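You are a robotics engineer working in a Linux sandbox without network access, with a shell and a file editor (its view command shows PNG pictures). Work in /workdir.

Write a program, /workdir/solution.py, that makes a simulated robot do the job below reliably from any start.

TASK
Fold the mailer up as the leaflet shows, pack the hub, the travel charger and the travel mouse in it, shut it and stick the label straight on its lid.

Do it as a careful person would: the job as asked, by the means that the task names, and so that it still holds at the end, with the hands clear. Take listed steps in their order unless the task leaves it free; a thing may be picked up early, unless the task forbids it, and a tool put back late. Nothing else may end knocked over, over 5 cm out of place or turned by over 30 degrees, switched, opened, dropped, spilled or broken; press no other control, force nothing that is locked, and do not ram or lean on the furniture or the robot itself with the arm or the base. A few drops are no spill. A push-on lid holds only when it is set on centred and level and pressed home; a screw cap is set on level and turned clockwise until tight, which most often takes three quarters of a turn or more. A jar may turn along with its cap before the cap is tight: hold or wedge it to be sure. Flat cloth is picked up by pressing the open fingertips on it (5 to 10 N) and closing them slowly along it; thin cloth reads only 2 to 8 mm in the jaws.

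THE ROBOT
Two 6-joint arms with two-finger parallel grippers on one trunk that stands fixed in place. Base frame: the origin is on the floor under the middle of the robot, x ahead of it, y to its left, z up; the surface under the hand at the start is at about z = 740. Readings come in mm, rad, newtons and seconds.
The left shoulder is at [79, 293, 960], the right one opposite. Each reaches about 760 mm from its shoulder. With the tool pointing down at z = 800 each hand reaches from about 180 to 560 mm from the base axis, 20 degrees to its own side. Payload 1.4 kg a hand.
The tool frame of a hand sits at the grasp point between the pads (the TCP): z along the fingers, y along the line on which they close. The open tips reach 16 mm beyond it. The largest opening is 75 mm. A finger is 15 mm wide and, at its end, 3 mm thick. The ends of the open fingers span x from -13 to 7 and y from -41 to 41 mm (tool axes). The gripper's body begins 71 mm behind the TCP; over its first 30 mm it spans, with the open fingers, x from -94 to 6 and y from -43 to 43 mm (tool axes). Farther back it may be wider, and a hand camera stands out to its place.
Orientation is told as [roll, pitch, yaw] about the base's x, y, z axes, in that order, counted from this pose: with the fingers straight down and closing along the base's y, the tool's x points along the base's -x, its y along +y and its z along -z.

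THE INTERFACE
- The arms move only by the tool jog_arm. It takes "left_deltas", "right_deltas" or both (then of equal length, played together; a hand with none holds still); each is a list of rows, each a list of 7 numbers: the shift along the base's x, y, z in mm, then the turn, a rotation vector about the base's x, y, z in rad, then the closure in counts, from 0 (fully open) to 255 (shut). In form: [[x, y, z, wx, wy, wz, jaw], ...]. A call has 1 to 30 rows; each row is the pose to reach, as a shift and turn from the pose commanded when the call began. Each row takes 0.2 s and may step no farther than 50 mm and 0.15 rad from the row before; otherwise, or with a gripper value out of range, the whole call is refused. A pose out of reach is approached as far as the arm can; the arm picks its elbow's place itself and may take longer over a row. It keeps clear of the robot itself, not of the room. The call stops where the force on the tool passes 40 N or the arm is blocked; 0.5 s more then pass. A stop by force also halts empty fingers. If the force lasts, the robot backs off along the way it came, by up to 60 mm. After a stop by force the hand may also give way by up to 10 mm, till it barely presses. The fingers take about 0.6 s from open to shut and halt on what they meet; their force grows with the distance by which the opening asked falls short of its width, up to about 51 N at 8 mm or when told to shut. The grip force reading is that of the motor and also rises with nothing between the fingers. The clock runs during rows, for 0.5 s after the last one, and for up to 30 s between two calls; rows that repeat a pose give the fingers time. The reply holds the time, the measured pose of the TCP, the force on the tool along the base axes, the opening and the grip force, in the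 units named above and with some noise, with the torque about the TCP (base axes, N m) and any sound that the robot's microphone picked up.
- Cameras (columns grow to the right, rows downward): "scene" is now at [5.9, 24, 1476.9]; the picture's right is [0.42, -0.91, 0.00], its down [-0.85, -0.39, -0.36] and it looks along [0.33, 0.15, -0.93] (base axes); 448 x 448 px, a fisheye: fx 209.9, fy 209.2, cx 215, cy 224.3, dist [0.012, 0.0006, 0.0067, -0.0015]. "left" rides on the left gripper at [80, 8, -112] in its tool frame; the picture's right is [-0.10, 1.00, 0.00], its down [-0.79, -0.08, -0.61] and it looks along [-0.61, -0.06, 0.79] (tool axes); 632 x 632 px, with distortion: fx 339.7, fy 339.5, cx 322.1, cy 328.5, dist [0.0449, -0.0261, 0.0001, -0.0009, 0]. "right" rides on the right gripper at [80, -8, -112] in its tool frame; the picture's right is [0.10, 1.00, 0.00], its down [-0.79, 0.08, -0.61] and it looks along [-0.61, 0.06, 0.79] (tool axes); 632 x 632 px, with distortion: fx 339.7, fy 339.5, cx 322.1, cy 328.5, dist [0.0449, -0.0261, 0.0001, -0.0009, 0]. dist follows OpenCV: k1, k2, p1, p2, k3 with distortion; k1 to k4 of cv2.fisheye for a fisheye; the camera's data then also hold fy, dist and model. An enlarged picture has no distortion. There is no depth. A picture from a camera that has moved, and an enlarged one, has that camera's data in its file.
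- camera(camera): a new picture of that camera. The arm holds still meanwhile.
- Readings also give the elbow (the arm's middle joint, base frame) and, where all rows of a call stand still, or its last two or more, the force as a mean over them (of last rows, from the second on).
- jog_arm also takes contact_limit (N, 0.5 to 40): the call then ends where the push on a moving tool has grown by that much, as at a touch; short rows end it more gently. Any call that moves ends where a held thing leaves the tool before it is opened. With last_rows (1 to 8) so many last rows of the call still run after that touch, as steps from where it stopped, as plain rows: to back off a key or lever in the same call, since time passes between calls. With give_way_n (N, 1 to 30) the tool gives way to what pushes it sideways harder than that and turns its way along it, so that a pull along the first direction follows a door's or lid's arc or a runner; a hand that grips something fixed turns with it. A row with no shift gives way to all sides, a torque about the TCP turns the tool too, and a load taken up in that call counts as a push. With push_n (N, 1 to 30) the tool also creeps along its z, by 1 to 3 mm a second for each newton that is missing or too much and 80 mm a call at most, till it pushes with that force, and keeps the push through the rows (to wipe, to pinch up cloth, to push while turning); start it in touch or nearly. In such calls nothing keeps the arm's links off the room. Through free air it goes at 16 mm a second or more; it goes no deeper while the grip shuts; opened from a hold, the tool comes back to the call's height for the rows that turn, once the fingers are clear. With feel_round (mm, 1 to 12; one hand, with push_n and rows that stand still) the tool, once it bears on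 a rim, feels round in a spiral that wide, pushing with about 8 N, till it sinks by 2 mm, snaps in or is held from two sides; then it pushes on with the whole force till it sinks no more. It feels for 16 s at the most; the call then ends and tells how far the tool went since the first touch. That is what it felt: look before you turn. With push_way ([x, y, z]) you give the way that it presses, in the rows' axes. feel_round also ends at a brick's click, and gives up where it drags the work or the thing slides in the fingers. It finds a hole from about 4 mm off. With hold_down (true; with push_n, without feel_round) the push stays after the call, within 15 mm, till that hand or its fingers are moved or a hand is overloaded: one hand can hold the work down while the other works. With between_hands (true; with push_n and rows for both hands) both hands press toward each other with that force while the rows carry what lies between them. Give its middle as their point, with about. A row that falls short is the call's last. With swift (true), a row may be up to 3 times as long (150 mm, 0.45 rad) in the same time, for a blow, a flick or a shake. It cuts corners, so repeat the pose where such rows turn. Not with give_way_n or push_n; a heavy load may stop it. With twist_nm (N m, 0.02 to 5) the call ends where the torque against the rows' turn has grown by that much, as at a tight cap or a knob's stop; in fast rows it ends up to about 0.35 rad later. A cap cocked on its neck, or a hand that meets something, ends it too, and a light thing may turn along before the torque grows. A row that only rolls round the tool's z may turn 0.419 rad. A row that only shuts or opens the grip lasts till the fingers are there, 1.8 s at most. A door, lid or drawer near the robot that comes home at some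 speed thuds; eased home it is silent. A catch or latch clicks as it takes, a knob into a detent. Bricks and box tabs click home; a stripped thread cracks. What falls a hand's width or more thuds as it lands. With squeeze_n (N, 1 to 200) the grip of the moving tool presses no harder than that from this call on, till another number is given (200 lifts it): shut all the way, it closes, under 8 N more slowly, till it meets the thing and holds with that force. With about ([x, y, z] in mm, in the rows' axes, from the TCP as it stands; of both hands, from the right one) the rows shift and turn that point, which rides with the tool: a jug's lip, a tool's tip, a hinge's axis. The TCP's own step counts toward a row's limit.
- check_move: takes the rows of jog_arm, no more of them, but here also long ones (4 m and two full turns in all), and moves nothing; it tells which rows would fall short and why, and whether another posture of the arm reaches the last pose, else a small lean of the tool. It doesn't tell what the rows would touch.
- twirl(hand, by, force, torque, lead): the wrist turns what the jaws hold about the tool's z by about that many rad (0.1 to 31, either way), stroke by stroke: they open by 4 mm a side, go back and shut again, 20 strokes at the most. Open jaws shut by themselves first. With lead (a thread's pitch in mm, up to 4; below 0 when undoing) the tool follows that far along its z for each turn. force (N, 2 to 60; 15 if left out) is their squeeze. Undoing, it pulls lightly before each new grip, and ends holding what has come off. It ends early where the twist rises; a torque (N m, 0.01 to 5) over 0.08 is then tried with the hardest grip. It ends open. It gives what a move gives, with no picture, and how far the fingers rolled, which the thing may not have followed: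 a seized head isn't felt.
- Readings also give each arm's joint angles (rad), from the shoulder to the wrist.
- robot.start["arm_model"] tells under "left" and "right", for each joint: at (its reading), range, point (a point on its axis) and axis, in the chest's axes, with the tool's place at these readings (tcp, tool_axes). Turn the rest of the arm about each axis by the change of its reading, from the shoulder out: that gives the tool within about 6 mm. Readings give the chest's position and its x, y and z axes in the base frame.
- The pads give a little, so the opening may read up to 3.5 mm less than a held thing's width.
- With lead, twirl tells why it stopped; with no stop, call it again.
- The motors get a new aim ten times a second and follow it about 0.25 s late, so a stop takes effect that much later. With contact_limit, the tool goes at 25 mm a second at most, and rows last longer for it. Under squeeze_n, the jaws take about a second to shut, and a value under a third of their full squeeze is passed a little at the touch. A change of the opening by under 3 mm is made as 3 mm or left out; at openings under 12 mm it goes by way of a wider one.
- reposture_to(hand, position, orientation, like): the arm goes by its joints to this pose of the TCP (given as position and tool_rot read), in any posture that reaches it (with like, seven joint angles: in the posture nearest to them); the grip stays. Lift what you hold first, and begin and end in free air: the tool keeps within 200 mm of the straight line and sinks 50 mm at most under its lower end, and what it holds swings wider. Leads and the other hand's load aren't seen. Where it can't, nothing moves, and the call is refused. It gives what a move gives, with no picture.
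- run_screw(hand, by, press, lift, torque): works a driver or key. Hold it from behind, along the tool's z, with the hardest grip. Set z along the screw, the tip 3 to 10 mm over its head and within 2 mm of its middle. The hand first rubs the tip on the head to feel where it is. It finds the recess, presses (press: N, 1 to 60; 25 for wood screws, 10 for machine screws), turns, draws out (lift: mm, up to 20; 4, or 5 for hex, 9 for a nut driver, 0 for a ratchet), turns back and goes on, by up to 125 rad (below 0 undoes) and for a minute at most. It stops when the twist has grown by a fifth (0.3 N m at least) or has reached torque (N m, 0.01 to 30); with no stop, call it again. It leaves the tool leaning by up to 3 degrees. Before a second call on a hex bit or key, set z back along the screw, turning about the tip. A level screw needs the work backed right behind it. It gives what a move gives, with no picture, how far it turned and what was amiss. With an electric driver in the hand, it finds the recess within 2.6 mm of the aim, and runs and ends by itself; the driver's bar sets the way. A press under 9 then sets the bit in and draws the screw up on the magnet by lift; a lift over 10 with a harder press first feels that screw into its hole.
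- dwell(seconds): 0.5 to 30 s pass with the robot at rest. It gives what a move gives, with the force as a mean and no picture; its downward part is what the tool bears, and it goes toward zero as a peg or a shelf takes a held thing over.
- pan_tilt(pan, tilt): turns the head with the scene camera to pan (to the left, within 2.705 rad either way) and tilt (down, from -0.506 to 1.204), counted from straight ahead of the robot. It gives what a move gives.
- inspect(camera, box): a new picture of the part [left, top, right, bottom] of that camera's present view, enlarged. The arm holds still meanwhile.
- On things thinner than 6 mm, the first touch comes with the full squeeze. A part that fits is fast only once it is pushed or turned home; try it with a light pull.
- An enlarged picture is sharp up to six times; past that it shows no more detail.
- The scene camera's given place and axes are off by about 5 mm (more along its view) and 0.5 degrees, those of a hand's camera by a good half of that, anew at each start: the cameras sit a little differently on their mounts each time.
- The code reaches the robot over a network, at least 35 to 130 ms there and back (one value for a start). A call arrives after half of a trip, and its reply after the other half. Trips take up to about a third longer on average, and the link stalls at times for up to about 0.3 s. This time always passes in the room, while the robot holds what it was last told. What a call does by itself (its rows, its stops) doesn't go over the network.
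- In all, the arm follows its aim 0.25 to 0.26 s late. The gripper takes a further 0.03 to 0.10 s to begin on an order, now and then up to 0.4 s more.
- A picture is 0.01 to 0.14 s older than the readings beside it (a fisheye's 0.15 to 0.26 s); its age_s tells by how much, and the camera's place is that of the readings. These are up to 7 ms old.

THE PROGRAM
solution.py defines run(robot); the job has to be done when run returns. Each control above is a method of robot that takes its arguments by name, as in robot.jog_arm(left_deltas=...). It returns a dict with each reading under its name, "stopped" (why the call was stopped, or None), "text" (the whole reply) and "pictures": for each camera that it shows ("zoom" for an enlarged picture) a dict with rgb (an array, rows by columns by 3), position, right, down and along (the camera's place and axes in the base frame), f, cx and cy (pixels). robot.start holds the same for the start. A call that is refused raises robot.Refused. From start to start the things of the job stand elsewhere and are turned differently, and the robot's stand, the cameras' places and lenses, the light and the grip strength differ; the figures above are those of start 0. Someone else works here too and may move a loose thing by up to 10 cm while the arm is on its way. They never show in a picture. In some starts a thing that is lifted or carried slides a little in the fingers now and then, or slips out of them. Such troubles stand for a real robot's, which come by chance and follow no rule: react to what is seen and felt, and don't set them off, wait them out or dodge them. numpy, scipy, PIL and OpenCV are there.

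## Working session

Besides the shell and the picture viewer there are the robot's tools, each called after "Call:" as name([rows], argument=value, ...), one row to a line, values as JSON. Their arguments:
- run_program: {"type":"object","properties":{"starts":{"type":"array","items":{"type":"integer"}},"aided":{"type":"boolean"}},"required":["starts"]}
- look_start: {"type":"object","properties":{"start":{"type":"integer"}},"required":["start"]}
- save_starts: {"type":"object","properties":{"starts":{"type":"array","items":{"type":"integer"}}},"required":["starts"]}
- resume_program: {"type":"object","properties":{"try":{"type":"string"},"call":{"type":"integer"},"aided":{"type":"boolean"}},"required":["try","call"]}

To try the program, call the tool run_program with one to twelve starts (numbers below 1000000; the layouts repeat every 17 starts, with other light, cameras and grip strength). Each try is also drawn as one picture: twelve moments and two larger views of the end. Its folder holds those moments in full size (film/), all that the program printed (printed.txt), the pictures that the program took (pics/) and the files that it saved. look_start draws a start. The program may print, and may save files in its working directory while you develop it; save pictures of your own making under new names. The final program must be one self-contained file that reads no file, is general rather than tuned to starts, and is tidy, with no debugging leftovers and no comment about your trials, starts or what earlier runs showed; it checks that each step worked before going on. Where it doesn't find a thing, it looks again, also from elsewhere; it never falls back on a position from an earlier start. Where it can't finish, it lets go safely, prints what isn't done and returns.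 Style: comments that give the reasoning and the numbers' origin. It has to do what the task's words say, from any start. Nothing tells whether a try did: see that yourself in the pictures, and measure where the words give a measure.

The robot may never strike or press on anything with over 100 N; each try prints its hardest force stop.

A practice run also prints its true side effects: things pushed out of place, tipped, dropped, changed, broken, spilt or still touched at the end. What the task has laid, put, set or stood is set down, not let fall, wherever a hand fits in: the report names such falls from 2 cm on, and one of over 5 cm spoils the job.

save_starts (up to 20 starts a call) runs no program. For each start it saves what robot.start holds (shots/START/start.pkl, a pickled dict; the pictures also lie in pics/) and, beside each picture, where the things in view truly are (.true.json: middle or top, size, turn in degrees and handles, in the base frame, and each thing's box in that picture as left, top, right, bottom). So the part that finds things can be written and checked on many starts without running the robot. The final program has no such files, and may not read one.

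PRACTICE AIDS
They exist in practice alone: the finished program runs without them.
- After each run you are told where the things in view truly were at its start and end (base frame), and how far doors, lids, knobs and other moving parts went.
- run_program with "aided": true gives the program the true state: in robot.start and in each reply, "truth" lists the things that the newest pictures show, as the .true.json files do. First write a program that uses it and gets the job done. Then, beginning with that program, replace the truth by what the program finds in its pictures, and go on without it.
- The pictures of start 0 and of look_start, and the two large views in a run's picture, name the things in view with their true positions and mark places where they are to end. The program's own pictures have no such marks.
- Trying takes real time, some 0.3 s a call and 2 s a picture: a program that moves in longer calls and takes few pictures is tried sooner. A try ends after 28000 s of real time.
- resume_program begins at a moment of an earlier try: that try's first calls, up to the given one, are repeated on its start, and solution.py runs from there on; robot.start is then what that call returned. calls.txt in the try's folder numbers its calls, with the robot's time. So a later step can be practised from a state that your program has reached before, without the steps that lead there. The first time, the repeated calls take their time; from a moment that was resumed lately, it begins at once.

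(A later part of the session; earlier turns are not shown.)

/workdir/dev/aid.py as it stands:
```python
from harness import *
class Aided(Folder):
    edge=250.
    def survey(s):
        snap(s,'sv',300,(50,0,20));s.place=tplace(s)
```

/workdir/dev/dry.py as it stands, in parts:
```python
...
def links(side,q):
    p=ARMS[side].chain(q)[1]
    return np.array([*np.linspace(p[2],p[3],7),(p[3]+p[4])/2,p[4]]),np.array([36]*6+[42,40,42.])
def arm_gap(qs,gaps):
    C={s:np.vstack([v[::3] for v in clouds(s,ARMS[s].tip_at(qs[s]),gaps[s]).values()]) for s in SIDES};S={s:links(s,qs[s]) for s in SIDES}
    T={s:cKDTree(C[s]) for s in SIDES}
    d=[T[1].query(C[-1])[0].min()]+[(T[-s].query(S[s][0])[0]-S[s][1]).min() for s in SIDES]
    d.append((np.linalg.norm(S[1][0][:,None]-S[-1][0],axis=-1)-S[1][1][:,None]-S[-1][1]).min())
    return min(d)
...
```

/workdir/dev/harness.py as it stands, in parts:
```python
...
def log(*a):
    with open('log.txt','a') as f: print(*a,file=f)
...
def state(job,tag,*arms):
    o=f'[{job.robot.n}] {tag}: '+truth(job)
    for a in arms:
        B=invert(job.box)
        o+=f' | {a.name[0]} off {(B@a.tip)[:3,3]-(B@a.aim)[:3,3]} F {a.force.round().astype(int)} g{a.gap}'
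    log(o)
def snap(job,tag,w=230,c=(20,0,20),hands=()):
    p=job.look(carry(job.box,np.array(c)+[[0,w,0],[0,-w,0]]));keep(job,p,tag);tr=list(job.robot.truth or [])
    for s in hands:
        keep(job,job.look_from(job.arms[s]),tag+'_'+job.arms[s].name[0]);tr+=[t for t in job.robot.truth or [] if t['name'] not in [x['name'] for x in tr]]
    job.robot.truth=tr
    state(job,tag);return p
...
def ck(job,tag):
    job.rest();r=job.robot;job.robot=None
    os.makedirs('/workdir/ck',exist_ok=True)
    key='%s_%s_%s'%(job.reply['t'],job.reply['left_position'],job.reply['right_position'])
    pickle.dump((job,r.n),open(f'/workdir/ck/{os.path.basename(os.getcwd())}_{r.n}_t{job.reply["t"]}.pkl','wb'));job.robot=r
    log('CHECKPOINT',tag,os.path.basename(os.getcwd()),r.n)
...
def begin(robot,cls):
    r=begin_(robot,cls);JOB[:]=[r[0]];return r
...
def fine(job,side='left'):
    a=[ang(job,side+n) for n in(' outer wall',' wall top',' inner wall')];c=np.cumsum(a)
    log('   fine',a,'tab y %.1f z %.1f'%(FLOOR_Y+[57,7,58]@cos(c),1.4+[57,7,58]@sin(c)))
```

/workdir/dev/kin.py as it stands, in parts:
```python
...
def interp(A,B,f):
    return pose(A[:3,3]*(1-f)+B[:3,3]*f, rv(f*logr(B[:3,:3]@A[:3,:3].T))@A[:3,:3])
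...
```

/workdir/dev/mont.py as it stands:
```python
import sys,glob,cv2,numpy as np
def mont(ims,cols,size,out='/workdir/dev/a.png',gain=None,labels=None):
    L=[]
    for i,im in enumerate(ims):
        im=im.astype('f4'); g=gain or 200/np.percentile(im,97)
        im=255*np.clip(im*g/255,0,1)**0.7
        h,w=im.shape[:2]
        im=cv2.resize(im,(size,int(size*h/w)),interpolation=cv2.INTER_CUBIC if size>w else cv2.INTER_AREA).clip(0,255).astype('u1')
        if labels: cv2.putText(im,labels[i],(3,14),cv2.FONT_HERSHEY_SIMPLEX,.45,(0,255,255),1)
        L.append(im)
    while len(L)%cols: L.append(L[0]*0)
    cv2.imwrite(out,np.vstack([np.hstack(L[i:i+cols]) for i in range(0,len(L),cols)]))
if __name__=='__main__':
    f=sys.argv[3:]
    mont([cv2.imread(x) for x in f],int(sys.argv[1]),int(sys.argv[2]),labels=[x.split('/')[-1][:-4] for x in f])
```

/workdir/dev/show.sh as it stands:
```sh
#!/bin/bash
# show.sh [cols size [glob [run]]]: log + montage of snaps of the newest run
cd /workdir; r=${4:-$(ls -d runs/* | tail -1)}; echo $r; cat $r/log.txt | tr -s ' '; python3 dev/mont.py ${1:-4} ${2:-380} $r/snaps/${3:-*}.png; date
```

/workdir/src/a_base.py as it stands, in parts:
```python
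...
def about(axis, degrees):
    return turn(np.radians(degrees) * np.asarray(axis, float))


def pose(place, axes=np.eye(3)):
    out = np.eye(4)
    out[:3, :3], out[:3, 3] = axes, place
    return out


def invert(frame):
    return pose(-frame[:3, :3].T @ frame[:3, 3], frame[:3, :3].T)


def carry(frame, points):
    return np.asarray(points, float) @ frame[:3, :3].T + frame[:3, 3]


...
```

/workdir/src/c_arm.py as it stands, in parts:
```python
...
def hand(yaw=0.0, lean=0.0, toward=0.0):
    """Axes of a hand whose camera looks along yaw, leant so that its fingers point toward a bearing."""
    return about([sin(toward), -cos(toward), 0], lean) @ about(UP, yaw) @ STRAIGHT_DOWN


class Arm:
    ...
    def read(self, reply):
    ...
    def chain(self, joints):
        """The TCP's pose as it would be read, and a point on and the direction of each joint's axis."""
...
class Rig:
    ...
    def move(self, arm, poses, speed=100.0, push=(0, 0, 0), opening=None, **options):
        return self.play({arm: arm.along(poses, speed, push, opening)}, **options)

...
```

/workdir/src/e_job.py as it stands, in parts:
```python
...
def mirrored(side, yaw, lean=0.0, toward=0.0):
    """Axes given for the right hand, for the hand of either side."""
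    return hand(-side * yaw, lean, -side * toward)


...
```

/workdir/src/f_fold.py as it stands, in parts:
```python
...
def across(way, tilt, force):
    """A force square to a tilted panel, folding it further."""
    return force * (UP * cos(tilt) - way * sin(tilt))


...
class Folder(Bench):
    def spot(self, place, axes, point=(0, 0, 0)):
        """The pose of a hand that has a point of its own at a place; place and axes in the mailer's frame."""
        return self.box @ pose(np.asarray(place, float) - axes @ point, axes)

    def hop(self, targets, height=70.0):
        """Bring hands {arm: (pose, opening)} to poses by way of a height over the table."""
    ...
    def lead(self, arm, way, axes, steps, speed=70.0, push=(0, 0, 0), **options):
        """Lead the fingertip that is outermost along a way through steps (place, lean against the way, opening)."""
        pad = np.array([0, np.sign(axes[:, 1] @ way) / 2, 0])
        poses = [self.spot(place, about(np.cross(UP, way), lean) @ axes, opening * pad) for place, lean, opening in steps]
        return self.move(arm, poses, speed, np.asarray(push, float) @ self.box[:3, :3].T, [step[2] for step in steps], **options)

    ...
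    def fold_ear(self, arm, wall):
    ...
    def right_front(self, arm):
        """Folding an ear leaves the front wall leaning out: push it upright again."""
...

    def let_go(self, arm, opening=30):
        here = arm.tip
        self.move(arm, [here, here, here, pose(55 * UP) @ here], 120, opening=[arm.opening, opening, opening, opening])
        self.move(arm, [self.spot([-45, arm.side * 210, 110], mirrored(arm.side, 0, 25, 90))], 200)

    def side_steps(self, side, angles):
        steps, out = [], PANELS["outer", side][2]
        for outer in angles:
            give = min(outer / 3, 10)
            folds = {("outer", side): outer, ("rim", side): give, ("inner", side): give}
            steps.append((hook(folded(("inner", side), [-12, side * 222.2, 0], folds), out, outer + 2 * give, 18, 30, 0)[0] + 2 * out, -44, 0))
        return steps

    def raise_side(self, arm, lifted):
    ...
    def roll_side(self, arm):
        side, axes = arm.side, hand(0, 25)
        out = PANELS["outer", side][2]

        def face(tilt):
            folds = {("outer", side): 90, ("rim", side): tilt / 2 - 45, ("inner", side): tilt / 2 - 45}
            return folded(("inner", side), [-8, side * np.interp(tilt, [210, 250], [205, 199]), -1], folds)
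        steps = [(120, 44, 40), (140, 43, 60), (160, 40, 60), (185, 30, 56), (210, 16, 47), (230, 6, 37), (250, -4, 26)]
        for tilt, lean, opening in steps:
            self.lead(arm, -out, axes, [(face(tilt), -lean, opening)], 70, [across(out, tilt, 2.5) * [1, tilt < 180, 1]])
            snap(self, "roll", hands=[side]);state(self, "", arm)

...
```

Call:
resume_program(try="057_start1", call=194, aided=true)

```text
start 1: the program ran to its end; ended at 313 s after 18 calls; force stops 0; side effects: kit box back is still touched; kit box right dust is still touched; kit box right back ear is still touched; kit box left roll is still touched; picture: runs/058_start1/film.png
truly, at the start (base frame, mm): mailer middle [419.0, 37.0, 741.0], turned -91.0 degrees; hub middle [558.0, 265.0, 748.0], turned -106.0 degrees; mailer inside top [423.0, 37.0, 743.0], turned -91.0 degrees; travel charger middle [346.0, -248.0, 751.0], turned -26.0 degrees; travel mouse middle [473.0, 427.0, 752.0], turned -119.0 degrees; label middle [657.0, -173.0, 815.0], turned -52.0 degrees; mailer right front ear middle [333.0, -86.0, 741.0], turned to -0.0 degrees (shut 90.0, open 0.0); mailer right wall top middle [416.0, -127.0, 741.0], turned to 0.0 degrees (shut 90.0, open 0.0); mailer right outer wall middle [417.0, -95.0, 741.0], turned to -0.0 degrees (shut 90.0, open 0.0); mailer right inner wall middle [416.0, -158.0, 741.0], turned to 0.0 degrees (shut 90.0, open 0.0); mailer left front ear middle [337.0, 163.0, 741.0], turned to -0.0 degrees (shut 90.0, open 0.0); mailer front wall middle [334.0, 39.0, 741.0], turned to 0.0 degrees (shut 90.0, open 0.0); mailer left outer wall middle [421.0, 169.0, 741.0], turned to -0.0 degrees (shut 90.0, open 0.0);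 mailer left wall top middle [421.0, 201.0, 741.0], turned to 0.0 degrees (shut 90.0, open 0.0); mailer left inner wall middle [421.0, 232.0, 741.0], turned to 0.0 degrees (shut 90.0, open 0.0); mailer right back ear middle [500.0, -89.0, 741.0], turned to 0.0 degrees (shut 90.0, open 0.0)
truly, at the end (base frame, mm): mailer middle [348.0, -8.0, 741.0], turned -89.0 degrees; hub middle [558.0, 265.0, 748.0], turned -106.0 degrees; mailer inside top [352.0, -8.0, 743.0], turned -89.0 degrees; travel charger middle [346.0, -286.0, 751.0], turned -2.0 degrees; travel mouse middle [473.0, 427.0, 752.0], turned -119.0 degrees; label middle [657.0, -165.0, 815.0], turned -57.0 degrees; mailer left outer wall middle [346.0, 95.0, 770.0], turned to 89.5 degrees (shut 90.0, open 0.0); mailer left front ear middle [313.0, 91.0, 770.0], turned to 89.5 degrees (shut 90.0, open 0.0); mailer left wall top middle [346.0, 92.0, 799.0], turned to 80.6 degrees (shut 90.0, open 0.0); mailer left inner wall middle [346.0, 88.0, 772.0], turned to 98.6 degrees (shut 90.0, open 0.0); mailer right back ear middle [409.0, -132.0, 769.0], turned to 0.1 degrees (shut 90.0, open 0.0); mailer right lid wing middle [409.0, -120.0, 854.0], turned to -2.3 degrees (shut 90.0, open 0.0); mailer right outer wall middle [351.0, -140.0, 742.0], turned to 0.5 degrees (shut 90.0, open 0.0); mailer back wall middle [407.0, -7.0, 770.0], turned to 86.4 degrees (shut 90.0, open 0.0); mailer left lid wing middle [403.0, 106.0, 854.0], turned to 0.2 degrees (shut 90.0, open 0.0); mailer right wall top middle [352.0, -172.0, 742.0], turned to 0.8 degrees (shut 90.0, open 0.0)
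truly, parts that move: mailer right front ear turns from 90 (shut) to 0 (open) degrees: -0 at the start, -0 to -0 on the way, -0 at the end; mailer right wall top turns from 90 (shut) to 0 (open) degrees: 0 at the start, 0 to 0.8 on the way, 0.8 at the end; mailer right outer wall turns from 90 (shut) to 0 (open) degrees: -0 at the start, -0 to 0.5 on the way, 0.5 at the end; mailer right inner wall turns from 90 (shut) to 0 (open) degrees: 0 at the start, 0 to 0 on the way, 0 at the end; mailer left front ear turns from 90 (shut) to 0 (open) degrees: -0 at the start, -0 to 93.1 on the way, 89.5 at the end; mailer front wall turns from 90 (shut) to 0 (open) degrees: 0 at the start, 0 to 86.2 on the way, 85.8 at the end; mailer left outer wall turns from 90 (shut) to 0 (open) degrees: -0 at the start, -0 to 90.6 on the way, 89.5 at the end; mailer left wall top turns from 90 (shut) to 0 (open) degrees: 0 at the start, 0 to 98.4 on the way, 80.6 at the end
```

```bash
cd /workdir && dev/show.sh 6 280 '*_l' | grep -v '\] [a-e]:'
```

```text
runs/058_start1
RESUMED /workdir/ck/057_start1_194_t301.8.pkl 301.8
[197] : box 348,-9,742 h1 B=86 F~86 LFe=90 Li=100 Lo=90 Lt=79 Rw=-2 lid=7 | l off [ 0. 0.3 -0.2] F [0 0 2] g49.1
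 fine [89.6, 79.3, 99.9] tab y 95.5 z 1.8
 # 198 heard: click, click
[200] : box 348,-9,742 h1 B=86 F~87 LFe=90 Li=99 Lo=90 Lt=81 Rw=-2 lid=7 | l off [-3.2 0.9 -3.6] F [-2 -2 2] g49.1
 fine [89.6, 80.6, 98.6] tab y 95.5 z 1.6
[203] : box 348,-9,741 h1 B=86 F~87 LFe=90 Li=99 Lo=90 Lt=81 Rw=-2 lid=7 | l off [-3.6 2.1 -4.6] F [ 3 -4 2] g49.7
 fine [89.5, 80.6, 98.6] tab y 95.5 z 1.6
[206] : box 348,-9,741 h1 B=86 F~87 LFe=90 Li=99 Lo=90 Lt=81 Rw=-2 lid=7 | l off [-5.6 1.9 -6. ] F [ 2 -3 7] g47.6
 fine [89.6, 80.6, 98.6] tab y 95.5 z 1.6
 # 207 left hand out of reach, approached as far as the arm can: row 1 (row 1: the arm would meet the robot's body; short by 7.0 mm and 0.017 rad)
EXC Stuck('a move ended early: out of reach') [('sol', 10), ('f_f', 81), ('c_a', 225), ('c_a', 219)]
[212] exc: box 348,-9,741 h1 B=86 F~88 LFe=90 Li=99 Lo=90 Lt=81 Rw=-2 lid=7
[212] exc: box 348,-9,741 h1 B=86 F~88 LFe=90 Li=99 Lo=90 Lt=81 Rw=-2 lid=7 | l off [-0.1 -0.4 0.1] F [0 0 0] g46.8 | r off [ 0.2 -0.5 -0. ] F [-1 0 2] g2.3
[array([-11.8, 101.4, 31.3]), array([ 59.6, -87. , 40.5])]
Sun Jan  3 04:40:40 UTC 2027
```

View /workdir/dev/a.png

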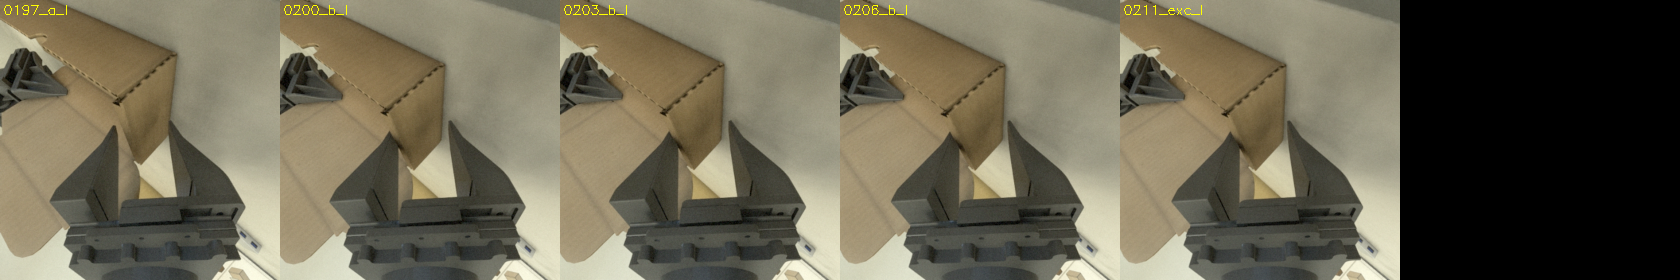

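```bash
cd /workdir
python3 - <<'E'
s=open('src/f_fold.py').read()
a=s.index("        steps = [(120, 44, 40)")
s=s[:a]+'''        steps = [(120, 44, 40), (140, 43, 60), (160, 40, 60), (185, 30, 56), (210, 16, 47), (230, 6, 37), (245, -4, 29)]
        self.lead(arm, -out, axes, [(face(tilt), -lean, opening) for tilt, lean, opening in steps], 80,
                  [across(out, tilt, 2.5) * [1, tilt < 180, 1] for tilt, _, _ in steps])
        snap(self, "roll", hands=[side]);state(self, "", arm)

    def latch_side(self, arm):
        side, axes = arm.side, hand(0, 25)
        out = PANELS["outer", side][2]

        def pinch(y, z, lean, tight):
            return (-8, side * y, z), lean, (104.6 - y) * cos(lean) + (58 - z) * sin(lean) - tight
        heard = self.lead(arm, -out, axes, [pinch(80, 33, 15, 0)], 50)
        heard += self.lead(arm, -out, axes, [pinch(87, 35, 15, 1)] + [pinch(95, 35, 15, 2)] * 2, 20)
        snap(self, "squeezed", hands=[side]);state(self, "", arm);fine(self, arm.name)
        heard += self.lead(arm, -out, axes, [pinch(95, 29, 30, 2)] * 2, 40, -6 * UP)
        snap(self, "down", hands=[side]);state(self, "", arm);fine(self, arm.name)
        heard += self.lead(arm, -out, axes, [pinch(82, 29, 30, -6)] * 2 + [((-8, side * 78, 45), 0, 45), ((-8, side * 82, 58), -45, 48)], 100)
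        heard += self.lead(arm, -out, axes, [((-8, side * 85, 51), -45, 48)], 30, -7 * UP)
        snap(self, "pressed", hands=[side]);state(self, "", arm);fine(self, arm.name)
        self.lead(arm, -out, axes, [((-8, side * 80, 60), -40, 48), ((-8, side * 78, 50), 0, 45)], 120)
        return heard.count("click")

    def wall_grip(self, side):
        return self.spot((-15, side * 99.5, 25), hand(0, 22))

    def grip_wall(self, arm):
        target = self.wall_grip(arm.side)
        self.move(arm, [target] * 4, 80, opening=[36, 0, 0, 0])
        self.move(arm, [target], 80, -9 * UP)
'''
a=s.index("    def let_go(");b=s.index("    def side_steps(")
s=s[:a]+'''    def let_go(self, arm, opening=30, away=(0, 0, 55)):
        here = arm.tip
        self.move(arm, [here, here, here, pose(self.box[:3, :3] @ away) @ here], 120, opening=[arm.opening, opening, opening, opening])
        self.move(arm, [self.spot([-45, arm.side * 210, 110], mirrored(arm.side, 0, 25, 90))], 200)

'''+s[b:]
open('src/f_fold.py','w').write(s)
E
cat > solution.py <<'E'
import sys;sys.path.insert(0,'/workdir/dev')
from aid import *
@safe
def run(robot):
    j,fresh=begin(robot,Aided);L,R=j.arms[LEFT],j.arms[RIGHT]
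    log(j.latch_side(L));j.grip_wall(L);j.let_go(R,60,(5,-100,40));j.survey();ck(j,'left')
    j.fold_ear(R,'front');j.fold_ear(R,'back');j.right_front(R);j.survey();ck(j,'ears')
    up=j.wall_grip(LEFT)
    j.raise_side(R,pose(up[:3,3]+14*UP,about(j.box[:3,0],-5)@up[:3,:3]));j.roll_side(R);log(j.latch_side(R));j.let_go(R,45);j.let_go(L);j.survey();ck(j,'right')
E
```

```text
(no output)
```

Call:
resume_program(try="054_start1", call=172, aided=true)

```text
start 1: the program ran to its end; ended at 374 s after 56 calls; force stops 0; side effects: kit box right side is still touched; kit box right inner is still touched; kit box left side is still touched; kit box left inner is still touched; picture: runs/059_start1/film.png
truly, at the start (base frame, mm): mailer middle [419.0, 37.0, 741.0], turned -91.0 degrees; hub middle [558.0, 265.0, 748.0], turned -106.0 degrees; mailer inside top [423.0, 37.0, 743.0], turned -91.0 degrees; travel charger middle [346.0, -248.0, 751.0], turned -26.0 degrees; travel mouse middle [473.0, 427.0, 752.0], turned -119.0 degrees; label middle [657.0, -173.0, 815.0], turned -52.0 degrees; mailer right front ear middle [333.0, -86.0, 741.0], turned to -0.0 degrees (shut 90.0, open 0.0); mailer right wall top middle [416.0, -127.0, 741.0], turned to 0.0 degrees (shut 90.0, open 0.0); mailer right outer wall middle [417.0, -95.0, 741.0], turned to -0.0 degrees (shut 90.0, open 0.0); mailer right inner wall middle [416.0, -158.0, 741.0], turned to 0.0 degrees (shut 90.0, open 0.0); mailer left front ear middle [337.0, 163.0, 741.0], turned to -0.0 degrees (shut 90.0, open 0.0); mailer front wall middle [334.0, 39.0, 741.0], turned to 0.0 degrees (shut 90.0, open 0.0); mailer left outer wall middle [421.0, 169.0, 741.0], turned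 to -0.0 degrees (shut 90.0, open 0.0); mailer left wall top middle [421.0, 201.0, 741.0], turned to 0.0 degrees (shut 90.0, open 0.0); mailer left inner wall middle [421.0, 232.0, 741.0], turned to 0.0 degrees (shut 90.0, open 0.0); mailer right back ear middle [500.0, -89.0, 741.0], turned to 0.0 degrees (shut 90.0, open 0.0)
truly, at the end (base frame, mm): mailer middle [351.0, -7.0, 741.0], turned -88.0 degrees; hub middle [558.0, 265.0, 748.0], turned -106.0 degrees; mailer inside top [355.0, -7.0, 743.0], turned -88.0 degrees; travel charger middle [346.0, -254.0, 751.0], turned -2.0 degrees; label middle [657.0, -165.0, 815.0], turned -57.0 degrees; mailer right wall top middle [353.0, -106.0, 799.0], turned to 79.4 degrees (shut 90.0, open 0.0); mailer left front ear middle [317.0, 92.0, 768.0], turned to 89.5 degrees (shut 90.0, open 0.0); mailer left inner wall middle [348.0, 90.0, 772.0], turned to 100.0 degrees (shut 90.0, open 0.0); mailer left outer wall middle [348.0, 96.0, 770.0], turned to 89.8 degrees (shut 90.0, open 0.0); mailer right inner wall middle [353.0, -96.0, 772.0], turned to 86.5 degrees (shut 90.0, open 0.0); mailer right outer wall middle [354.0, -110.0, 770.0], turned to 90.6 degrees (shut 90.0, open 0.0); mailer left wall top middle [348.0, 93.0, 799.0], turned to 80.4 degrees (shut 90.0, open 0.0); mailer right front ear middle [322.0, -106.0, 768.0], turned to 94.5 degrees (shut 90.0, open 0.0); mailer left back ear middle [381.0, 94.0, 770.0], turned to 89.5 degrees (shut 90.0, open 0.0); mailer right lid wing middle [410.0, -118.0, 854.0], turned to -1.3 degrees (shut 90.0, open 0.0); mailer front wall middle [295.0, -9.0, 770.0], turned to 90.9 degrees (shut 90.0, open 0.0)
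truly, parts that move: mailer right front ear turns from 90 (shut) to 0 (open) degrees: -0 at the start, -1.1 to 147.1 on the way, 94.5 at the end; mailer right wall top turns from 90 (shut) to 0 (open) degrees: 0 at the start, 0 to 98.6 on the way, 79.4 at the end; mailer right outer wall turns from 90 (shut) to 0 (open) degrees: -0 at the start, -0 to 90.6 on the way, 90.6 at the end; mailer right inner wall turns from 90 (shut) to 0 (open) degrees: 0 at the start, 0 to 86.5 on the way, 86.5 at the end; mailer left front ear turns from 90 (shut) to 0 (open) degrees: -0 at the start, -0 to 90.4 on the way, 89.5 at the end; mailer front wall turns from 90 (shut) to 0 (open) degrees: 0 at the start, 0 to 91.3 on the way, 90.9 at the end; mailer left outer wall turns from 90 (shut) to 0 (open) degrees: -0 at the start, -0 to 90.5 on the way, 89.8 at the end; mailer left wall top turns from 90 (shut) to 0 (open) degrees: 0 at the start, 0 to 98.4 on the way, 80.4 at the end
```

```bash
cd /workdir && dev/show.sh 6 280 | grep -v '\] \(roll\|down\|squeezed\|pressed\):'
```

```text
runs/059_start1
RESUMED /workdir/ck/054_start1_172_t287.1.pkl 287.1
 # 174 stopped in row 3 (left hand): the held thing left the tool; the commanded pose is now the measured one
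[179] : box 348,-9,742 h1 B=86 F=86 LFe=90 Li=111 Lo=90 Lt=69 Rw=-2 | l off [-0.4 -2.3 0.1] F [0 2 2] g13.3
 fine [90.4, 69.2, 110.8] tab y 96.6 z 2.8
 # 180 heard: click, click
[182] : box 348,-9,742 h2 B=86 F~88 LFe=90 Li=100 Lo=90 Lt=80 Rw=-2 | l off [-5. -2.2 -5. ] F [1 2 6] g23.1
 fine [90.5, 80.1, 100.3] tab y 96.7 z 1.5
[186] : box 349,-9,741 h1 B=87 F~88 LFe=90 Li=99 Lo=90 Lt=80 Rw=-2 lid=7 | l off [-3.8 0.8 -3.2] F [ 3 -2 2] g46.5
 fine [89.5, 80.2, 99.0] tab y 95.5 z 1.7
2
[192] sv: box 349,-8,742 h1 B=87 F=88 LFe=90 Li=100 Lo=90 Lt=80 RFe=-1 Rw=-1
CHECKPOINT left 059_start1 193
[196] ear over: box 348,-7,741 h0 B~88 F=88 LFe=90 Li=100 Lo=90 Lt=80 RFe=146 Rw=-1 | r off [-1.2 -0.2 -0.5] F [ 2 -2 0] g0.0
[200] ear over: box 349,-7,741 h0 B=88 F=88 LFe=90 Li=100 Lo=90 Lt=80 RBe=141 RFe=86 Rw=-3 | r off [ 1.2 -0.8 3.6] F [-2 -1 1] g0.0
[204] righted: box 353,-6,741 h2 B=88 F=91 LFe=90 Li=100 Lo=90 Lt=80 RBe=82 RFe=86
[204] : box 353,-6,741 h2 B=88 F=91 LFe=90 Li=100 Lo=90 Lt=80 RBe=82 RFe=86 | r off [-2.9 0.2 3. ] F [-5 -2 5] g0.0
[206] righted: box 353,-6,741 h2 B=88 F=91 LFe=90 Li=100 Lo=90 Lt=80 RBe=82 RFe=86 Rw=-1 lid=6
[207] sv: box 353,-6,741 h2 B=88 F=91 LFe=90 Li=100 Lo=90 Lt=80 RBe=82 RFe=86 Rw=-1 lid=6
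CHECKPOINT ears 059_start1 208
[211] lifted: box 351,-6,761 h2 TILT 4 B=88 F=91 LFe=90 Li=100 Lo=90 Lt=80 lid=6
[215] raised: box 350,-8,742 h1 TILT 1 B~88 F=91 LFe=90 Li=100 Lo=90 Lt=81 RBe=89 RFe=89 Ri=6 Ro=82 Rt=7 Rw=-1
[218] : box 350,-8,741 h1 B~88 F=91 LBe=90 LFe=90 Li=100 Lo=90 Lt=80 RBe=90 RFe=90 Ri=50 Ro=89 Rt=98 Rw=-1 | r off [0.5 1.2 2. ] F [1 1 2] g26.8
[222] : box 351,-7,741 h2 B~88 F~91 LBe=90 LFe=90 Li=100 Lo=90 Lt=80 RBe=94 RFe=95 Ri=85 Ro=91 Rt=80 Rw=-1 | r off [0.5 4.4 1.8] F [ 0 -6 12] g17.2
 fine [90.6, 80.4, 84.9] tab y 81.6 z 3.2
 # 223 right hand out of reach, approached as far as the arm can: row 3 (row 3: the arm would meet the other arm; short by 4.0 mm and 0.07 rad)
EXC Stuck('a move ended early: out of reach') [('sol', 9), ('f_f', 237), ('f_f', 81), ('c_a', 225), ('c_a', 219)]
[227] exc: box 351,-7,741 h2 B~88 F=91 LBe=90 LFe=90 Li=100 Lo=90 Lt=80 RBe=94 RFe=94 Ri=86 Ro=91 Rt=79 Rw=-1
[227] exc: box 351,-7,741 h2 B~88 F=91 LBe=90 LFe=90 Li=100 Lo=90 Lt=80 RBe=94 RFe=94 Ri=86 Ro=91 Rt=79 Rw=-1 | l off [0.3 0.3 0.1] F [ 0 0 11] g8.6 | r off [ 0.3 -0.3 0.1] F [ 0 -1 4] g18.5
[array([-18. , 99.9, 23.5]), array([ -6.6, -97.8, 39.1])]
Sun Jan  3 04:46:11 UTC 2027
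```

View /workdir/dev/a.png

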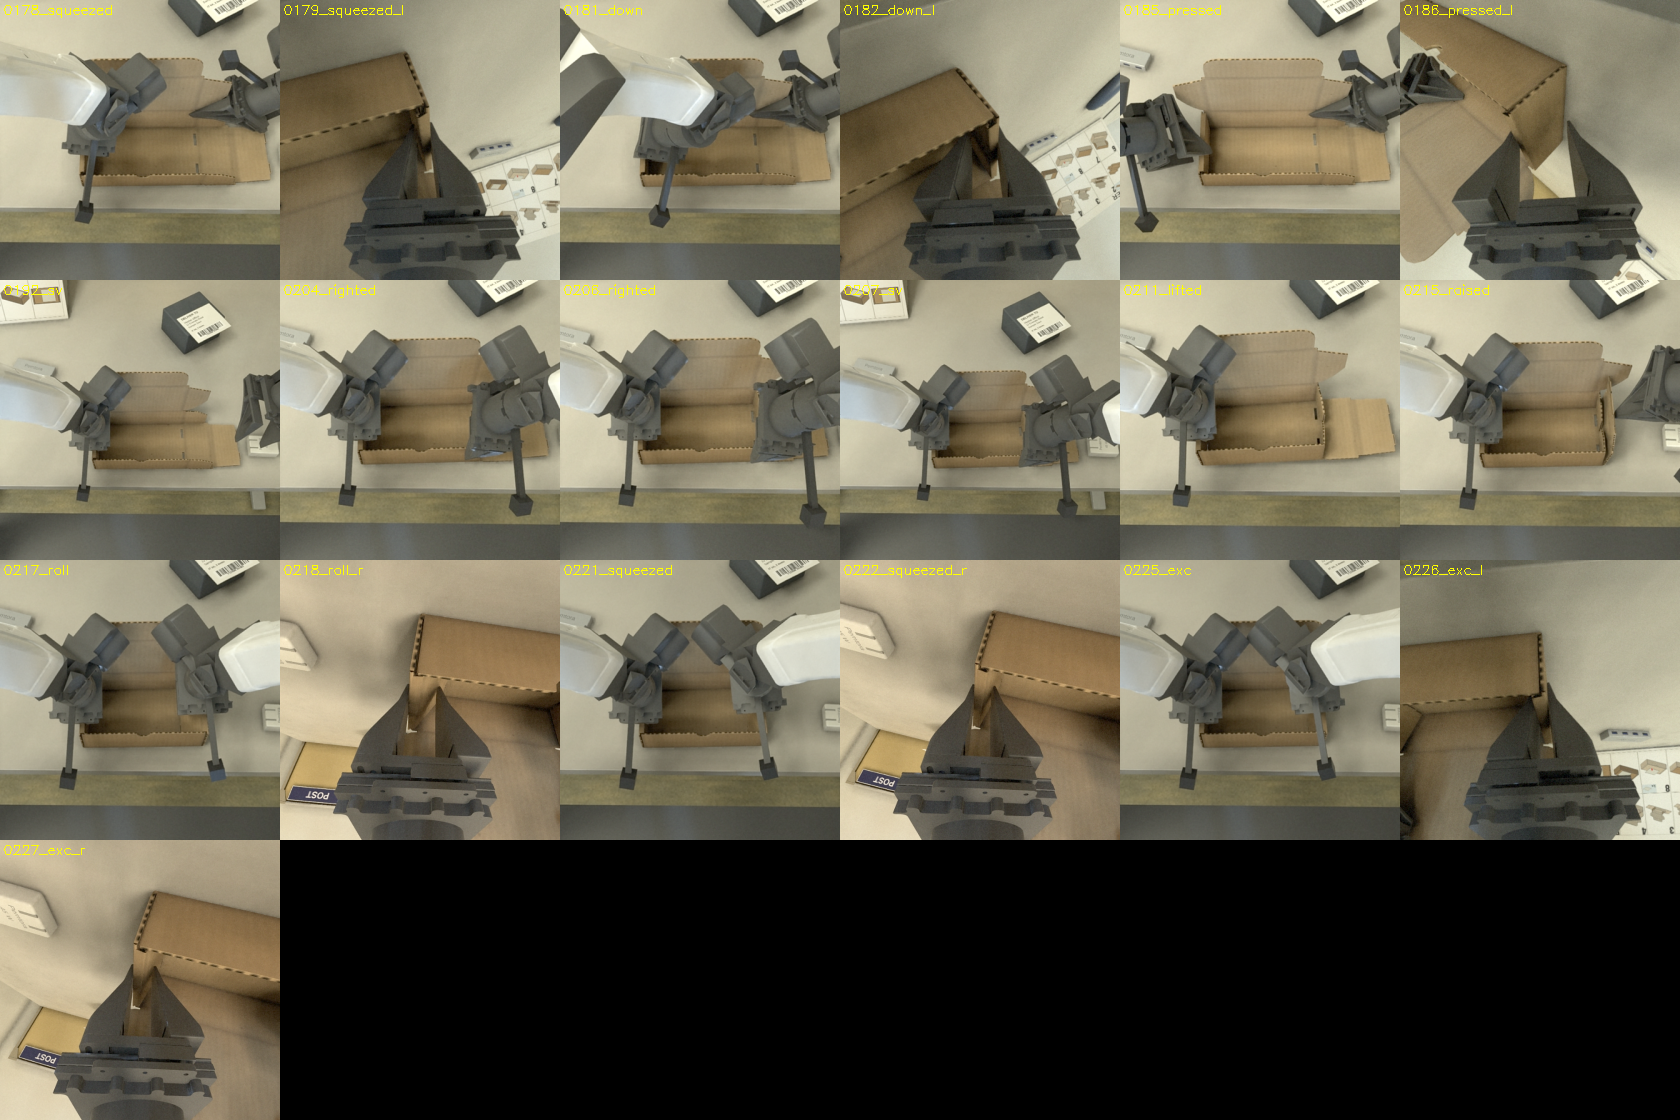

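```bash
cd /workdir && python3 - <<'E'
s=open('src/f_fold.py').read()
s=s.replace("side * np.interp(tilt, [210, 250], [205, 199]), -1]","side * 207, -1]")
s=s.replace("(210, 16, 47), (230, 6, 37), (245, -4, 29)]","(210, 14, 48), (228, 0, 40), (238, -12, 38)]")
a=s.index("        heard = self.lead(arm, -out, axes, [pinch(80")
s=s[:a]+'''        heard = self.lead(arm, -out, axes, [pinch(75, 25, 24, 0)], 70)
        heard += self.lead(arm, -out, axes, [pinch(85, 31, 22, 1)] + [pinch(95, 34, 18, 2)] * 2, 25)
        snap(self, "squeezed", hands=[side]);state(self, "", arm);fine(self, arm.name)
        heard += self.lead(arm, -out, axes, [pinch(95, 28, 33, 2)] * 2, 40, -6 * UP)
        snap(self, "down", hands=[side]);state(self, "", arm);fine(self, arm.name)
        heard += self.lead(arm, -out, axes, [pinch(82, 29, 30, -6)] * 2 + [((-8, side * 78, 45), 0, 45), ((-8, side * 82, 58), -45, 48)], 100)
        heard += self.lead(arm, -out, axes, [((-8, side * 85, 51), -45, 48)], 30, -7 * UP)
        snap(self, "pressed", hands=[side]);state(self, "", arm);fine(self, arm.name)
        self.lead(arm, -out, axes, [((-8, side * 95, 85), -40, 48)], 120)
        return heard.count("click")

    def front_grip(self, side):
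        return self.spot([-FLOOR_X, side * 62, 38], mirrored(side, 90, 30, 90))

    def grip_front(self, arm):
        """Take the front wall near the hand's own end, and press the mailer on the table by it."""
        target = self.front_grip(arm.side)
        self.hop({arm: (pose(35 * UP) @ target, 36)}, 90)
        self.move(arm, [target] * 4, 80, opening=[36, 0, 0, 0])
        self.move(arm, [target], 80, -10 * UP)
        state(self, "front gripped", arm)
'''
open('src/f_fold.py','w').write(s)
E
cat > solution.py <<'E'
import sys;sys.path.insert(0,'/workdir/dev')
from aid import *
@safe
def run(robot):
    j,fresh=begin(robot,Aided);L,R=j.arms[LEFT],j.arms[RIGHT]
    j.let_go(L);j.grip_front(L)
    j.fold_ear(R,'front');j.fold_ear(R,'back');j.survey();ck(j,'ears')
    up=j.front_grip(LEFT)
    j.raise_side(R,pose(up[:3,3]+14*UP,about(j.box[:3,0],-5)@up[:3,:3]));j.roll_side(R);ck(j,'cage');log(j.latch_side(R));j.let_go(R,45);j.let_go(L);j.survey();ck(j,'right')
E
```

```text
(no output)
```

Call:
resume_program(try="059_start1", call=193, aided=true)

```text
start 1: the program ran to its end; ended at 380 s after 33 calls; force stops 0; side effects: kit box front is still touched; kit box right side is still touched; kit box right inner is still touched; picture: runs/060_start1/film.png
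truly, at the start (base frame, mm): mailer middle [419.0, 37.0, 741.0], turned -91.0 degrees; hub middle [558.0, 265.0, 748.0], turned -106.0 degrees; mailer inside top [423.0, 37.0, 743.0], turned -91.0 degrees; travel charger middle [346.0, -248.0, 751.0], turned -26.0 degrees; travel mouse middle [473.0, 427.0, 752.0], turned -119.0 degrees; label middle [657.0, -173.0, 815.0], turned -52.0 degrees; mailer right front ear middle [333.0, -86.0, 741.0], turned to -0.0 degrees (shut 90.0, open 0.0); mailer right wall top middle [416.0, -127.0, 741.0], turned to 0.0 degrees (shut 90.0, open 0.0); mailer right outer wall middle [417.0, -95.0, 741.0], turned to -0.0 degrees (shut 90.0, open 0.0); mailer right inner wall middle [416.0, -158.0, 741.0], turned to 0.0 degrees (shut 90.0, open 0.0); mailer left front ear middle [337.0, 163.0, 741.0], turned to -0.0 degrees (shut 90.0, open 0.0); mailer front wall middle [334.0, 39.0, 741.0], turned to 0.0 degrees (shut 90.0, open 0.0); mailer left outer wall middle [421.0, 169.0, 741.0], turned to -0.0 degrees (shut 90.0, open 0.0); mailer left wall top middle [421.0, 201.0, 741.0], turned to 0.0 degrees (shut 90.0, open 0.0); mailer left inner wall middle [421.0, 232.0, 741.0], turned to 0.0 degrees (shut 90.0, open 0.0); mailer right back ear middle [500.0, -89.0, 741.0], turned to 0.0 degrees (shut 90.0, open 0.0)
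truly, at the end (base frame, mm): mailer middle [349.0, -6.0, 742.0], turned -89.0 degrees; hub middle [558.0, 265.0, 748.0], turned -106.0 degrees; mailer inside top [353.0, -6.0, 743.0], turned -89.0 degrees; travel charger middle [349.0, -255.0, 751.0], turned -3.0 degrees; label middle [657.0, -165.0, 815.0], turned -57.0 degrees; mailer right inner wall middle [350.0, -87.0, 775.0], turned to 45.3 degrees (shut 90.0, open 0.0); mailer right wall top middle [351.0, -107.0, 798.0], turned to 98.1 degrees (shut 90.0, open 0.0); mailer right outer wall middle [351.0, -110.0, 770.0], turned to 88.9 degrees (shut 90.0, open 0.0); mailer right front ear middle [319.0, -106.0, 769.0], turned to 92.2 degrees (shut 90.0, open 0.0); mailer left wall top middle [347.0, 94.0, 799.0], turned to 80.5 degrees (shut 90.0, open 0.0); mailer left inner wall middle [347.0, 90.0, 772.0], turned to 98.7 degrees (shut 90.0, open 0.0); mailer left outer wall middle [347.0, 97.0, 770.0], turned to 89.6 degrees (shut 90.0, open 0.0); mailer front wall middle [292.0, -7.0, 770.0], turned to 90.2 degrees (shut 90.0, open 0.0); mailer right lid wing middle [404.0, -118.0, 854.0], turned to -1.3 degrees (shut 90.0, open 0.0); mailer back wall middle [406.0, -5.0, 770.0], turned to 89.0 degrees (shut 90.0, open 0.0); mailer lid middle [401.0, -5.0, 853.0], turned to 5.9 degrees (shut 90.0, open 0.0)
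truly, parts that move: mailer right front ear turns from 90 (shut) to 0 (open) degrees: -0 at the start, -1.1 to 160.1 on the way, 92.2 at the end; mailer right wall top turns from 90 (shut) to 0 (open) degrees: 0 at the start, 0 to 98.3 on the way, 98.1 at the end; mailer right outer wall turns from 90 (shut) to 0 (open) degrees: -0 at the start, -0 to 89 on the way, 88.9 at the end; mailer right inner wall turns from 90 (shut) to 0 (open) degrees: 0 at the start, 0 to 45.4 on the way, 45.3 at the end; mailer left front ear turns from 90 (shut) to 0 (open) degrees: -0 at the start, -0 to 90.4 on the way, 89.5 at the end; mailer front wall turns from 90 (shut) to 0 (open) degrees: 0 at the start, 0 to 90.2 on the way, 90.2 at the end; mailer left outer wall turns from 90 (shut) to 0 (open) degrees: -0 at the start, -0 to 90.5 on the way, 89.6 at the end; mailer left wall top turns from 90 (shut) to 0 (open) degrees: 0 at the start, 0 to 98.4 on the way, 80.5 at the end
```

```bash
cd /workdir && dev/show.sh 6 280 | grep -v '\] \(roll\|down\|squeezed\|pressed\):' | sed 's/L[BF]e=90 //g;s/Li=100 Lo=90 Lt=80//'
```

```text
runs/060_start1
RESUMED /workdir/ck/059_start1_193_t315.6.pkl 315.6
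[199] front gripped: box 349,-8,742 h1 B=88 F=89 Li=99 Lo=90 Lt=80 RFe=-1 Rw=-1 | l off [-0.2 1.9 -1.9] F [ 0 0 16] g2.6
[202] ear over: box 350,-8,742 h1 B=88 F=90 Li=99 Lo=90 Lt=80 RFe=160 Rw=-1 | r off [-0.1 0.3 1.4] F [ 2 -2 1] g0.0
[206] ear over: box 349,-8,742 h1 B=89 F=90 Li=99 Lo=90 Lt=80 RBe=141 RFe=94 Rw=-2 | r off [ 1.5 -0.3 2.7] F [ 0 -1 1] g0.0
[208] sv: box 349,-8,742 h1 B~89 F=90 Li=99 Lo=90 Lt=80 RBe=83 RFe=94 Rw=-1
CHECKPOINT ears 060_start1 209
[212] lifted: box 347,-7,755 h2 TILT 4 B=89 F=90 Li=99 Lo=90 Lt=80 lid=6
[216] raised: box 349,-6,742 h1 B~89 F=90 Li=99 Lo=90 Lt=80 RBe=89 RFe=94 Ri=6 Ro=81 Rt=7 Rw=-1
[219] : box 349,-6,742 h1 B~89 F=90 Li=99 Lo=90 Lt=80 RBe=89 RFe=93 Ri=44 Ro=89 Rt=98 Rw=-1 | r off [1.1 3.1 1.3] F [-1 0 1] g37.7
CHECKPOINT cage 060_start1 220
 # 221 right hand out of reach, approached as far as the arm can: row 3 (row 3: the arm would meet the other arm; short by 1.0 mm and 0.122 rad)
EXC Stuck('a move ended early: out of reach') [('sol', 9), ('f_f', 234), ('f_f', 81), ('c_a', 225), ('c_a', 219)]
[225] exc: box 349,-6,742 h1 B=89 F=90 Li=99 Lo=90 Lt=80 RBe=89 RFe=92 Ri=45 Ro=89 Rt=98 Rw=-1 lid=6
[225] exc: box 349,-6,742 h1 B=89 F=90 Li=99 Lo=90 Lt=80 RBe=89 RFe=92 Ri=45 Ro=89 Rt=98 Rw=-1 lid=6 | l off [0.4 0.2 0.1] F [-1 3 17] g2.6 | r off [ 0.3 -0.3 0.1] F [-2 -1 1] g40.6
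[array([-58. , 65.1, 35.8]), array([ -6.9, -88.5, 33.4])]
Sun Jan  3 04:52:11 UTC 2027
```

View /workdir/dev/a.png

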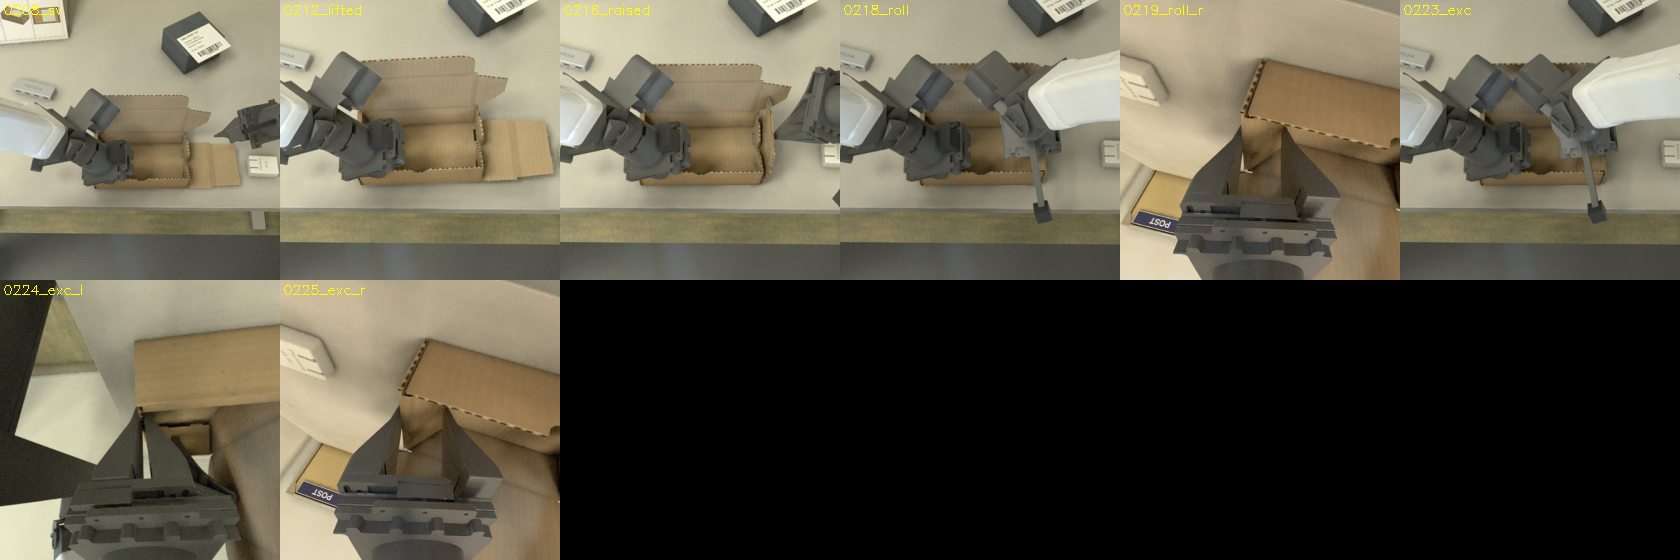

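```bash
cd /workdir && sed -i 's/return np.array(\[\*np.linspace(p\[2\],p\[3\],7),(p\[3\]+p\[4\])\/2,p\[4\]\]),np.array(\[36\]\*6+\[42,40,42.\])/return np.array([*np.linspace(p[2],p[3],7),(p[3]+p[4])\/2,p[4],p[4]+62*unit(ARMS[side].chain(q)[2][4]*(ARMS[side].chain(q)[2][4]@(p[4]-p[2])))]),np.array([36]*6+[42,40,42.,42])/' dev/dry.py && cat > solution.py <<'E'
import sys;sys.path.insert(0,'/workdir/dev')
from aid import *
@safe
def run(robot):
    j,fresh=begin(robot,Aided);L,R=j.arms[LEFT],j.arms[RIGHT]
    j.let_go(L);log(j.latch_side(R));j.let_go(R,45);j.survey();ck(j,'right')
E
cd dev; python3 - <<'E'
from dry import *
import glob
for f in glob.glob('/workdir/runs/059*/snaps/*_exc.pkl')+glob.glob('/workdir/runs/060*/snaps/*_exc.pkl'):
    d=pickle.load(open(f,'rb'));print(arm_gap({s:a['joints'] for s,a in d['arms'].items()},{s:a['gap'] for s,a in d['arms'].items()}))
    q=d['arms'][1]['joints'];t,p,w=ARMS[1].chain(q);print(carry(invert(t@TIP),p),w@t[:3,:3])
E
```

```text
-54.86343226770287
[[ 178.2  215.3 -254.8]
 [ 148.1  200.  -285.3]
 [ -16.6  124.5 -477.2]
 [ -56.2   14.2 -253.8]
 [ -74.   -25.7 -182.2]
 [ -44.     0.  -146.9]] [[ 0.4  0.   0.9]
 [-0.6  0.7  0.3]
 [-0.6  0.7  0.3]
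 [-0.6  0.7  0.3]
 [-0.8 -0.7 -0. ]
 [ 0.   0.  -1. ]]
-36.903285018303926
[[ 139.6 -221.1 -262. ]
 [ 106.6 -204.3 -288.5]
 [ -70.  -138.5 -473.4]
 [ -63.3  -20.  -250.8]
 [ -72.5   27.3 -182.2]
 [ -44.     0.  -146.9]] [[ 0.5 -0.   0.8]
 [ 0.6  0.7 -0.4]
 [ 0.6  0.7 -0.4]
 [ 0.6  0.7 -0.4]
 [-0.7  0.7  0. ]
 [ 0.   0.  -1. ]]
```

Call:
resume_program(try="060_start1", call=220, aided=true)

```text
start 1: the program ran to its end; ended at 403 s after 21 calls; force stops 0; side effects: none; picture: runs/061_start1/film.png
truly, at the start (base frame, mm): mailer middle [419.0, 37.0, 741.0], turned -91.0 degrees; hub middle [558.0, 265.0, 748.0], turned -106.0 degrees; mailer inside top [423.0, 37.0, 743.0], turned -91.0 degrees; travel charger middle [346.0, -248.0, 751.0], turned -26.0 degrees; travel mouse middle [473.0, 427.0, 752.0], turned -119.0 degrees; label middle [657.0, -173.0, 815.0], turned -52.0 degrees; mailer right front ear middle [333.0, -86.0, 741.0], turned to -0.0 degrees (shut 90.0, open 0.0); mailer right wall top middle [416.0, -127.0, 741.0], turned to 0.0 degrees (shut 90.0, open 0.0); mailer right outer wall middle [417.0, -95.0, 741.0], turned to -0.0 degrees (shut 90.0, open 0.0); mailer right inner wall middle [416.0, -158.0, 741.0], turned to 0.0 degrees (shut 90.0, open 0.0); mailer left front ear middle [337.0, 163.0, 741.0], turned to -0.0 degrees (shut 90.0, open 0.0); mailer front wall middle [334.0, 39.0, 741.0], turned to 0.0 degrees (shut 90.0, open 0.0); mailer left outer wall middle [421.0, 169.0, 741.0], turned to -0.0 degrees (shut 90.0, open 0.0); mailer left wall top middle [421.0, 201.0, 741.0], turned to 0.0 degrees (shut 90.0, open 0.0); mailer left inner wall middle [421.0, 232.0, 741.0], turned to 0.0 degrees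 (shut 90.0, open 0.0); mailer right back ear middle [500.0, -89.0, 741.0], turned to 0.0 degrees (shut 90.0, open 0.0)
truly, at the end (base frame, mm): mailer middle [349.0, -7.0, 741.0], turned -88.0 degrees; hub middle [558.0, 265.0, 748.0], turned -106.0 degrees; mailer inside top [353.0, -7.0, 743.0], turned -88.0 degrees; travel charger middle [349.0, -255.0, 751.0], turned -3.0 degrees; travel mouse middle [473.0, 427.0, 752.0], turned -119.0 degrees; label middle [657.0, -165.0, 815.0], turned -57.0 degrees; mailer left wall top middle [345.0, 93.0, 799.0], turned to 80.5 degrees (shut 90.0, open 0.0); mailer left lid wing middle [397.0, 108.0, 854.0], turned to 0.2 degrees (shut 90.0, open 0.0); mailer right wall top middle [352.0, -107.0, 799.0], turned to 81.1 degrees (shut 90.0, open 0.0); mailer right lid wing middle [406.0, -118.0, 854.0], turned to -1.3 degrees (shut 90.0, open 0.0); mailer left front ear middle [313.0, 92.0, 769.0], turned to 89.5 degrees (shut 90.0, open 0.0); mailer left outer wall middle [345.0, 96.0, 770.0], turned to 89.6 degrees (shut 90.0, open 0.0); mailer right outer wall middle [353.0, -111.0, 770.0], turned to 89.6 degrees (shut 90.0, open 0.0); mailer left inner wall middle [345.0, 89.0, 772.0], turned to 98.7 degrees (shut 90.0, open 0.0); mailer right inner wall middle [352.0, -104.0, 772.0], turned to 98.1 degrees (shut 90.0, open 0.0); mailer left back ear middle [377.0, 94.0, 769.0], turned to 89.5 degrees (shut 90.0, open 0.0)
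truly, parts that move: mailer right front ear turns from 90 (shut) to 0 (open) degrees: -0 at the start, -1.1 to 160.1 on the way, 89.5 at the end; mailer right wall top turns from 90 (shut) to 0 (open) degrees: 0 at the start, 0 to 98.3 on the way, 81.1 at the end; mailer right outer wall turns from 90 (shut) to 0 (open) degrees: -0 at the start, -0 to 90.5 on the way, 89.6 at the end; mailer right inner wall turns from 90 (shut) to 0 (open) degrees: 0 at the start, 0 to 115.9 on the way, 98.1 at the end; mailer left front ear turns from 90 (shut) to 0 (open) degrees: -0 at the start, -0 to 89.5 on the way, 89.5 at the end; mailer front wall turns from 90 (shut) to 0 (open) degrees: 0 at the start, 0 to 90.2 on the way, 90.1 at the end; mailer left outer wall turns from 90 (shut) to 0 (open) degrees: -0 at the start, -0 to 89.9 on the way, 89.6 at the end; mailer left wall top turns from 90 (shut) to 0 (open) degrees: 0 at the start, 0 to 80.5 on the way, 80.5 at the end
```

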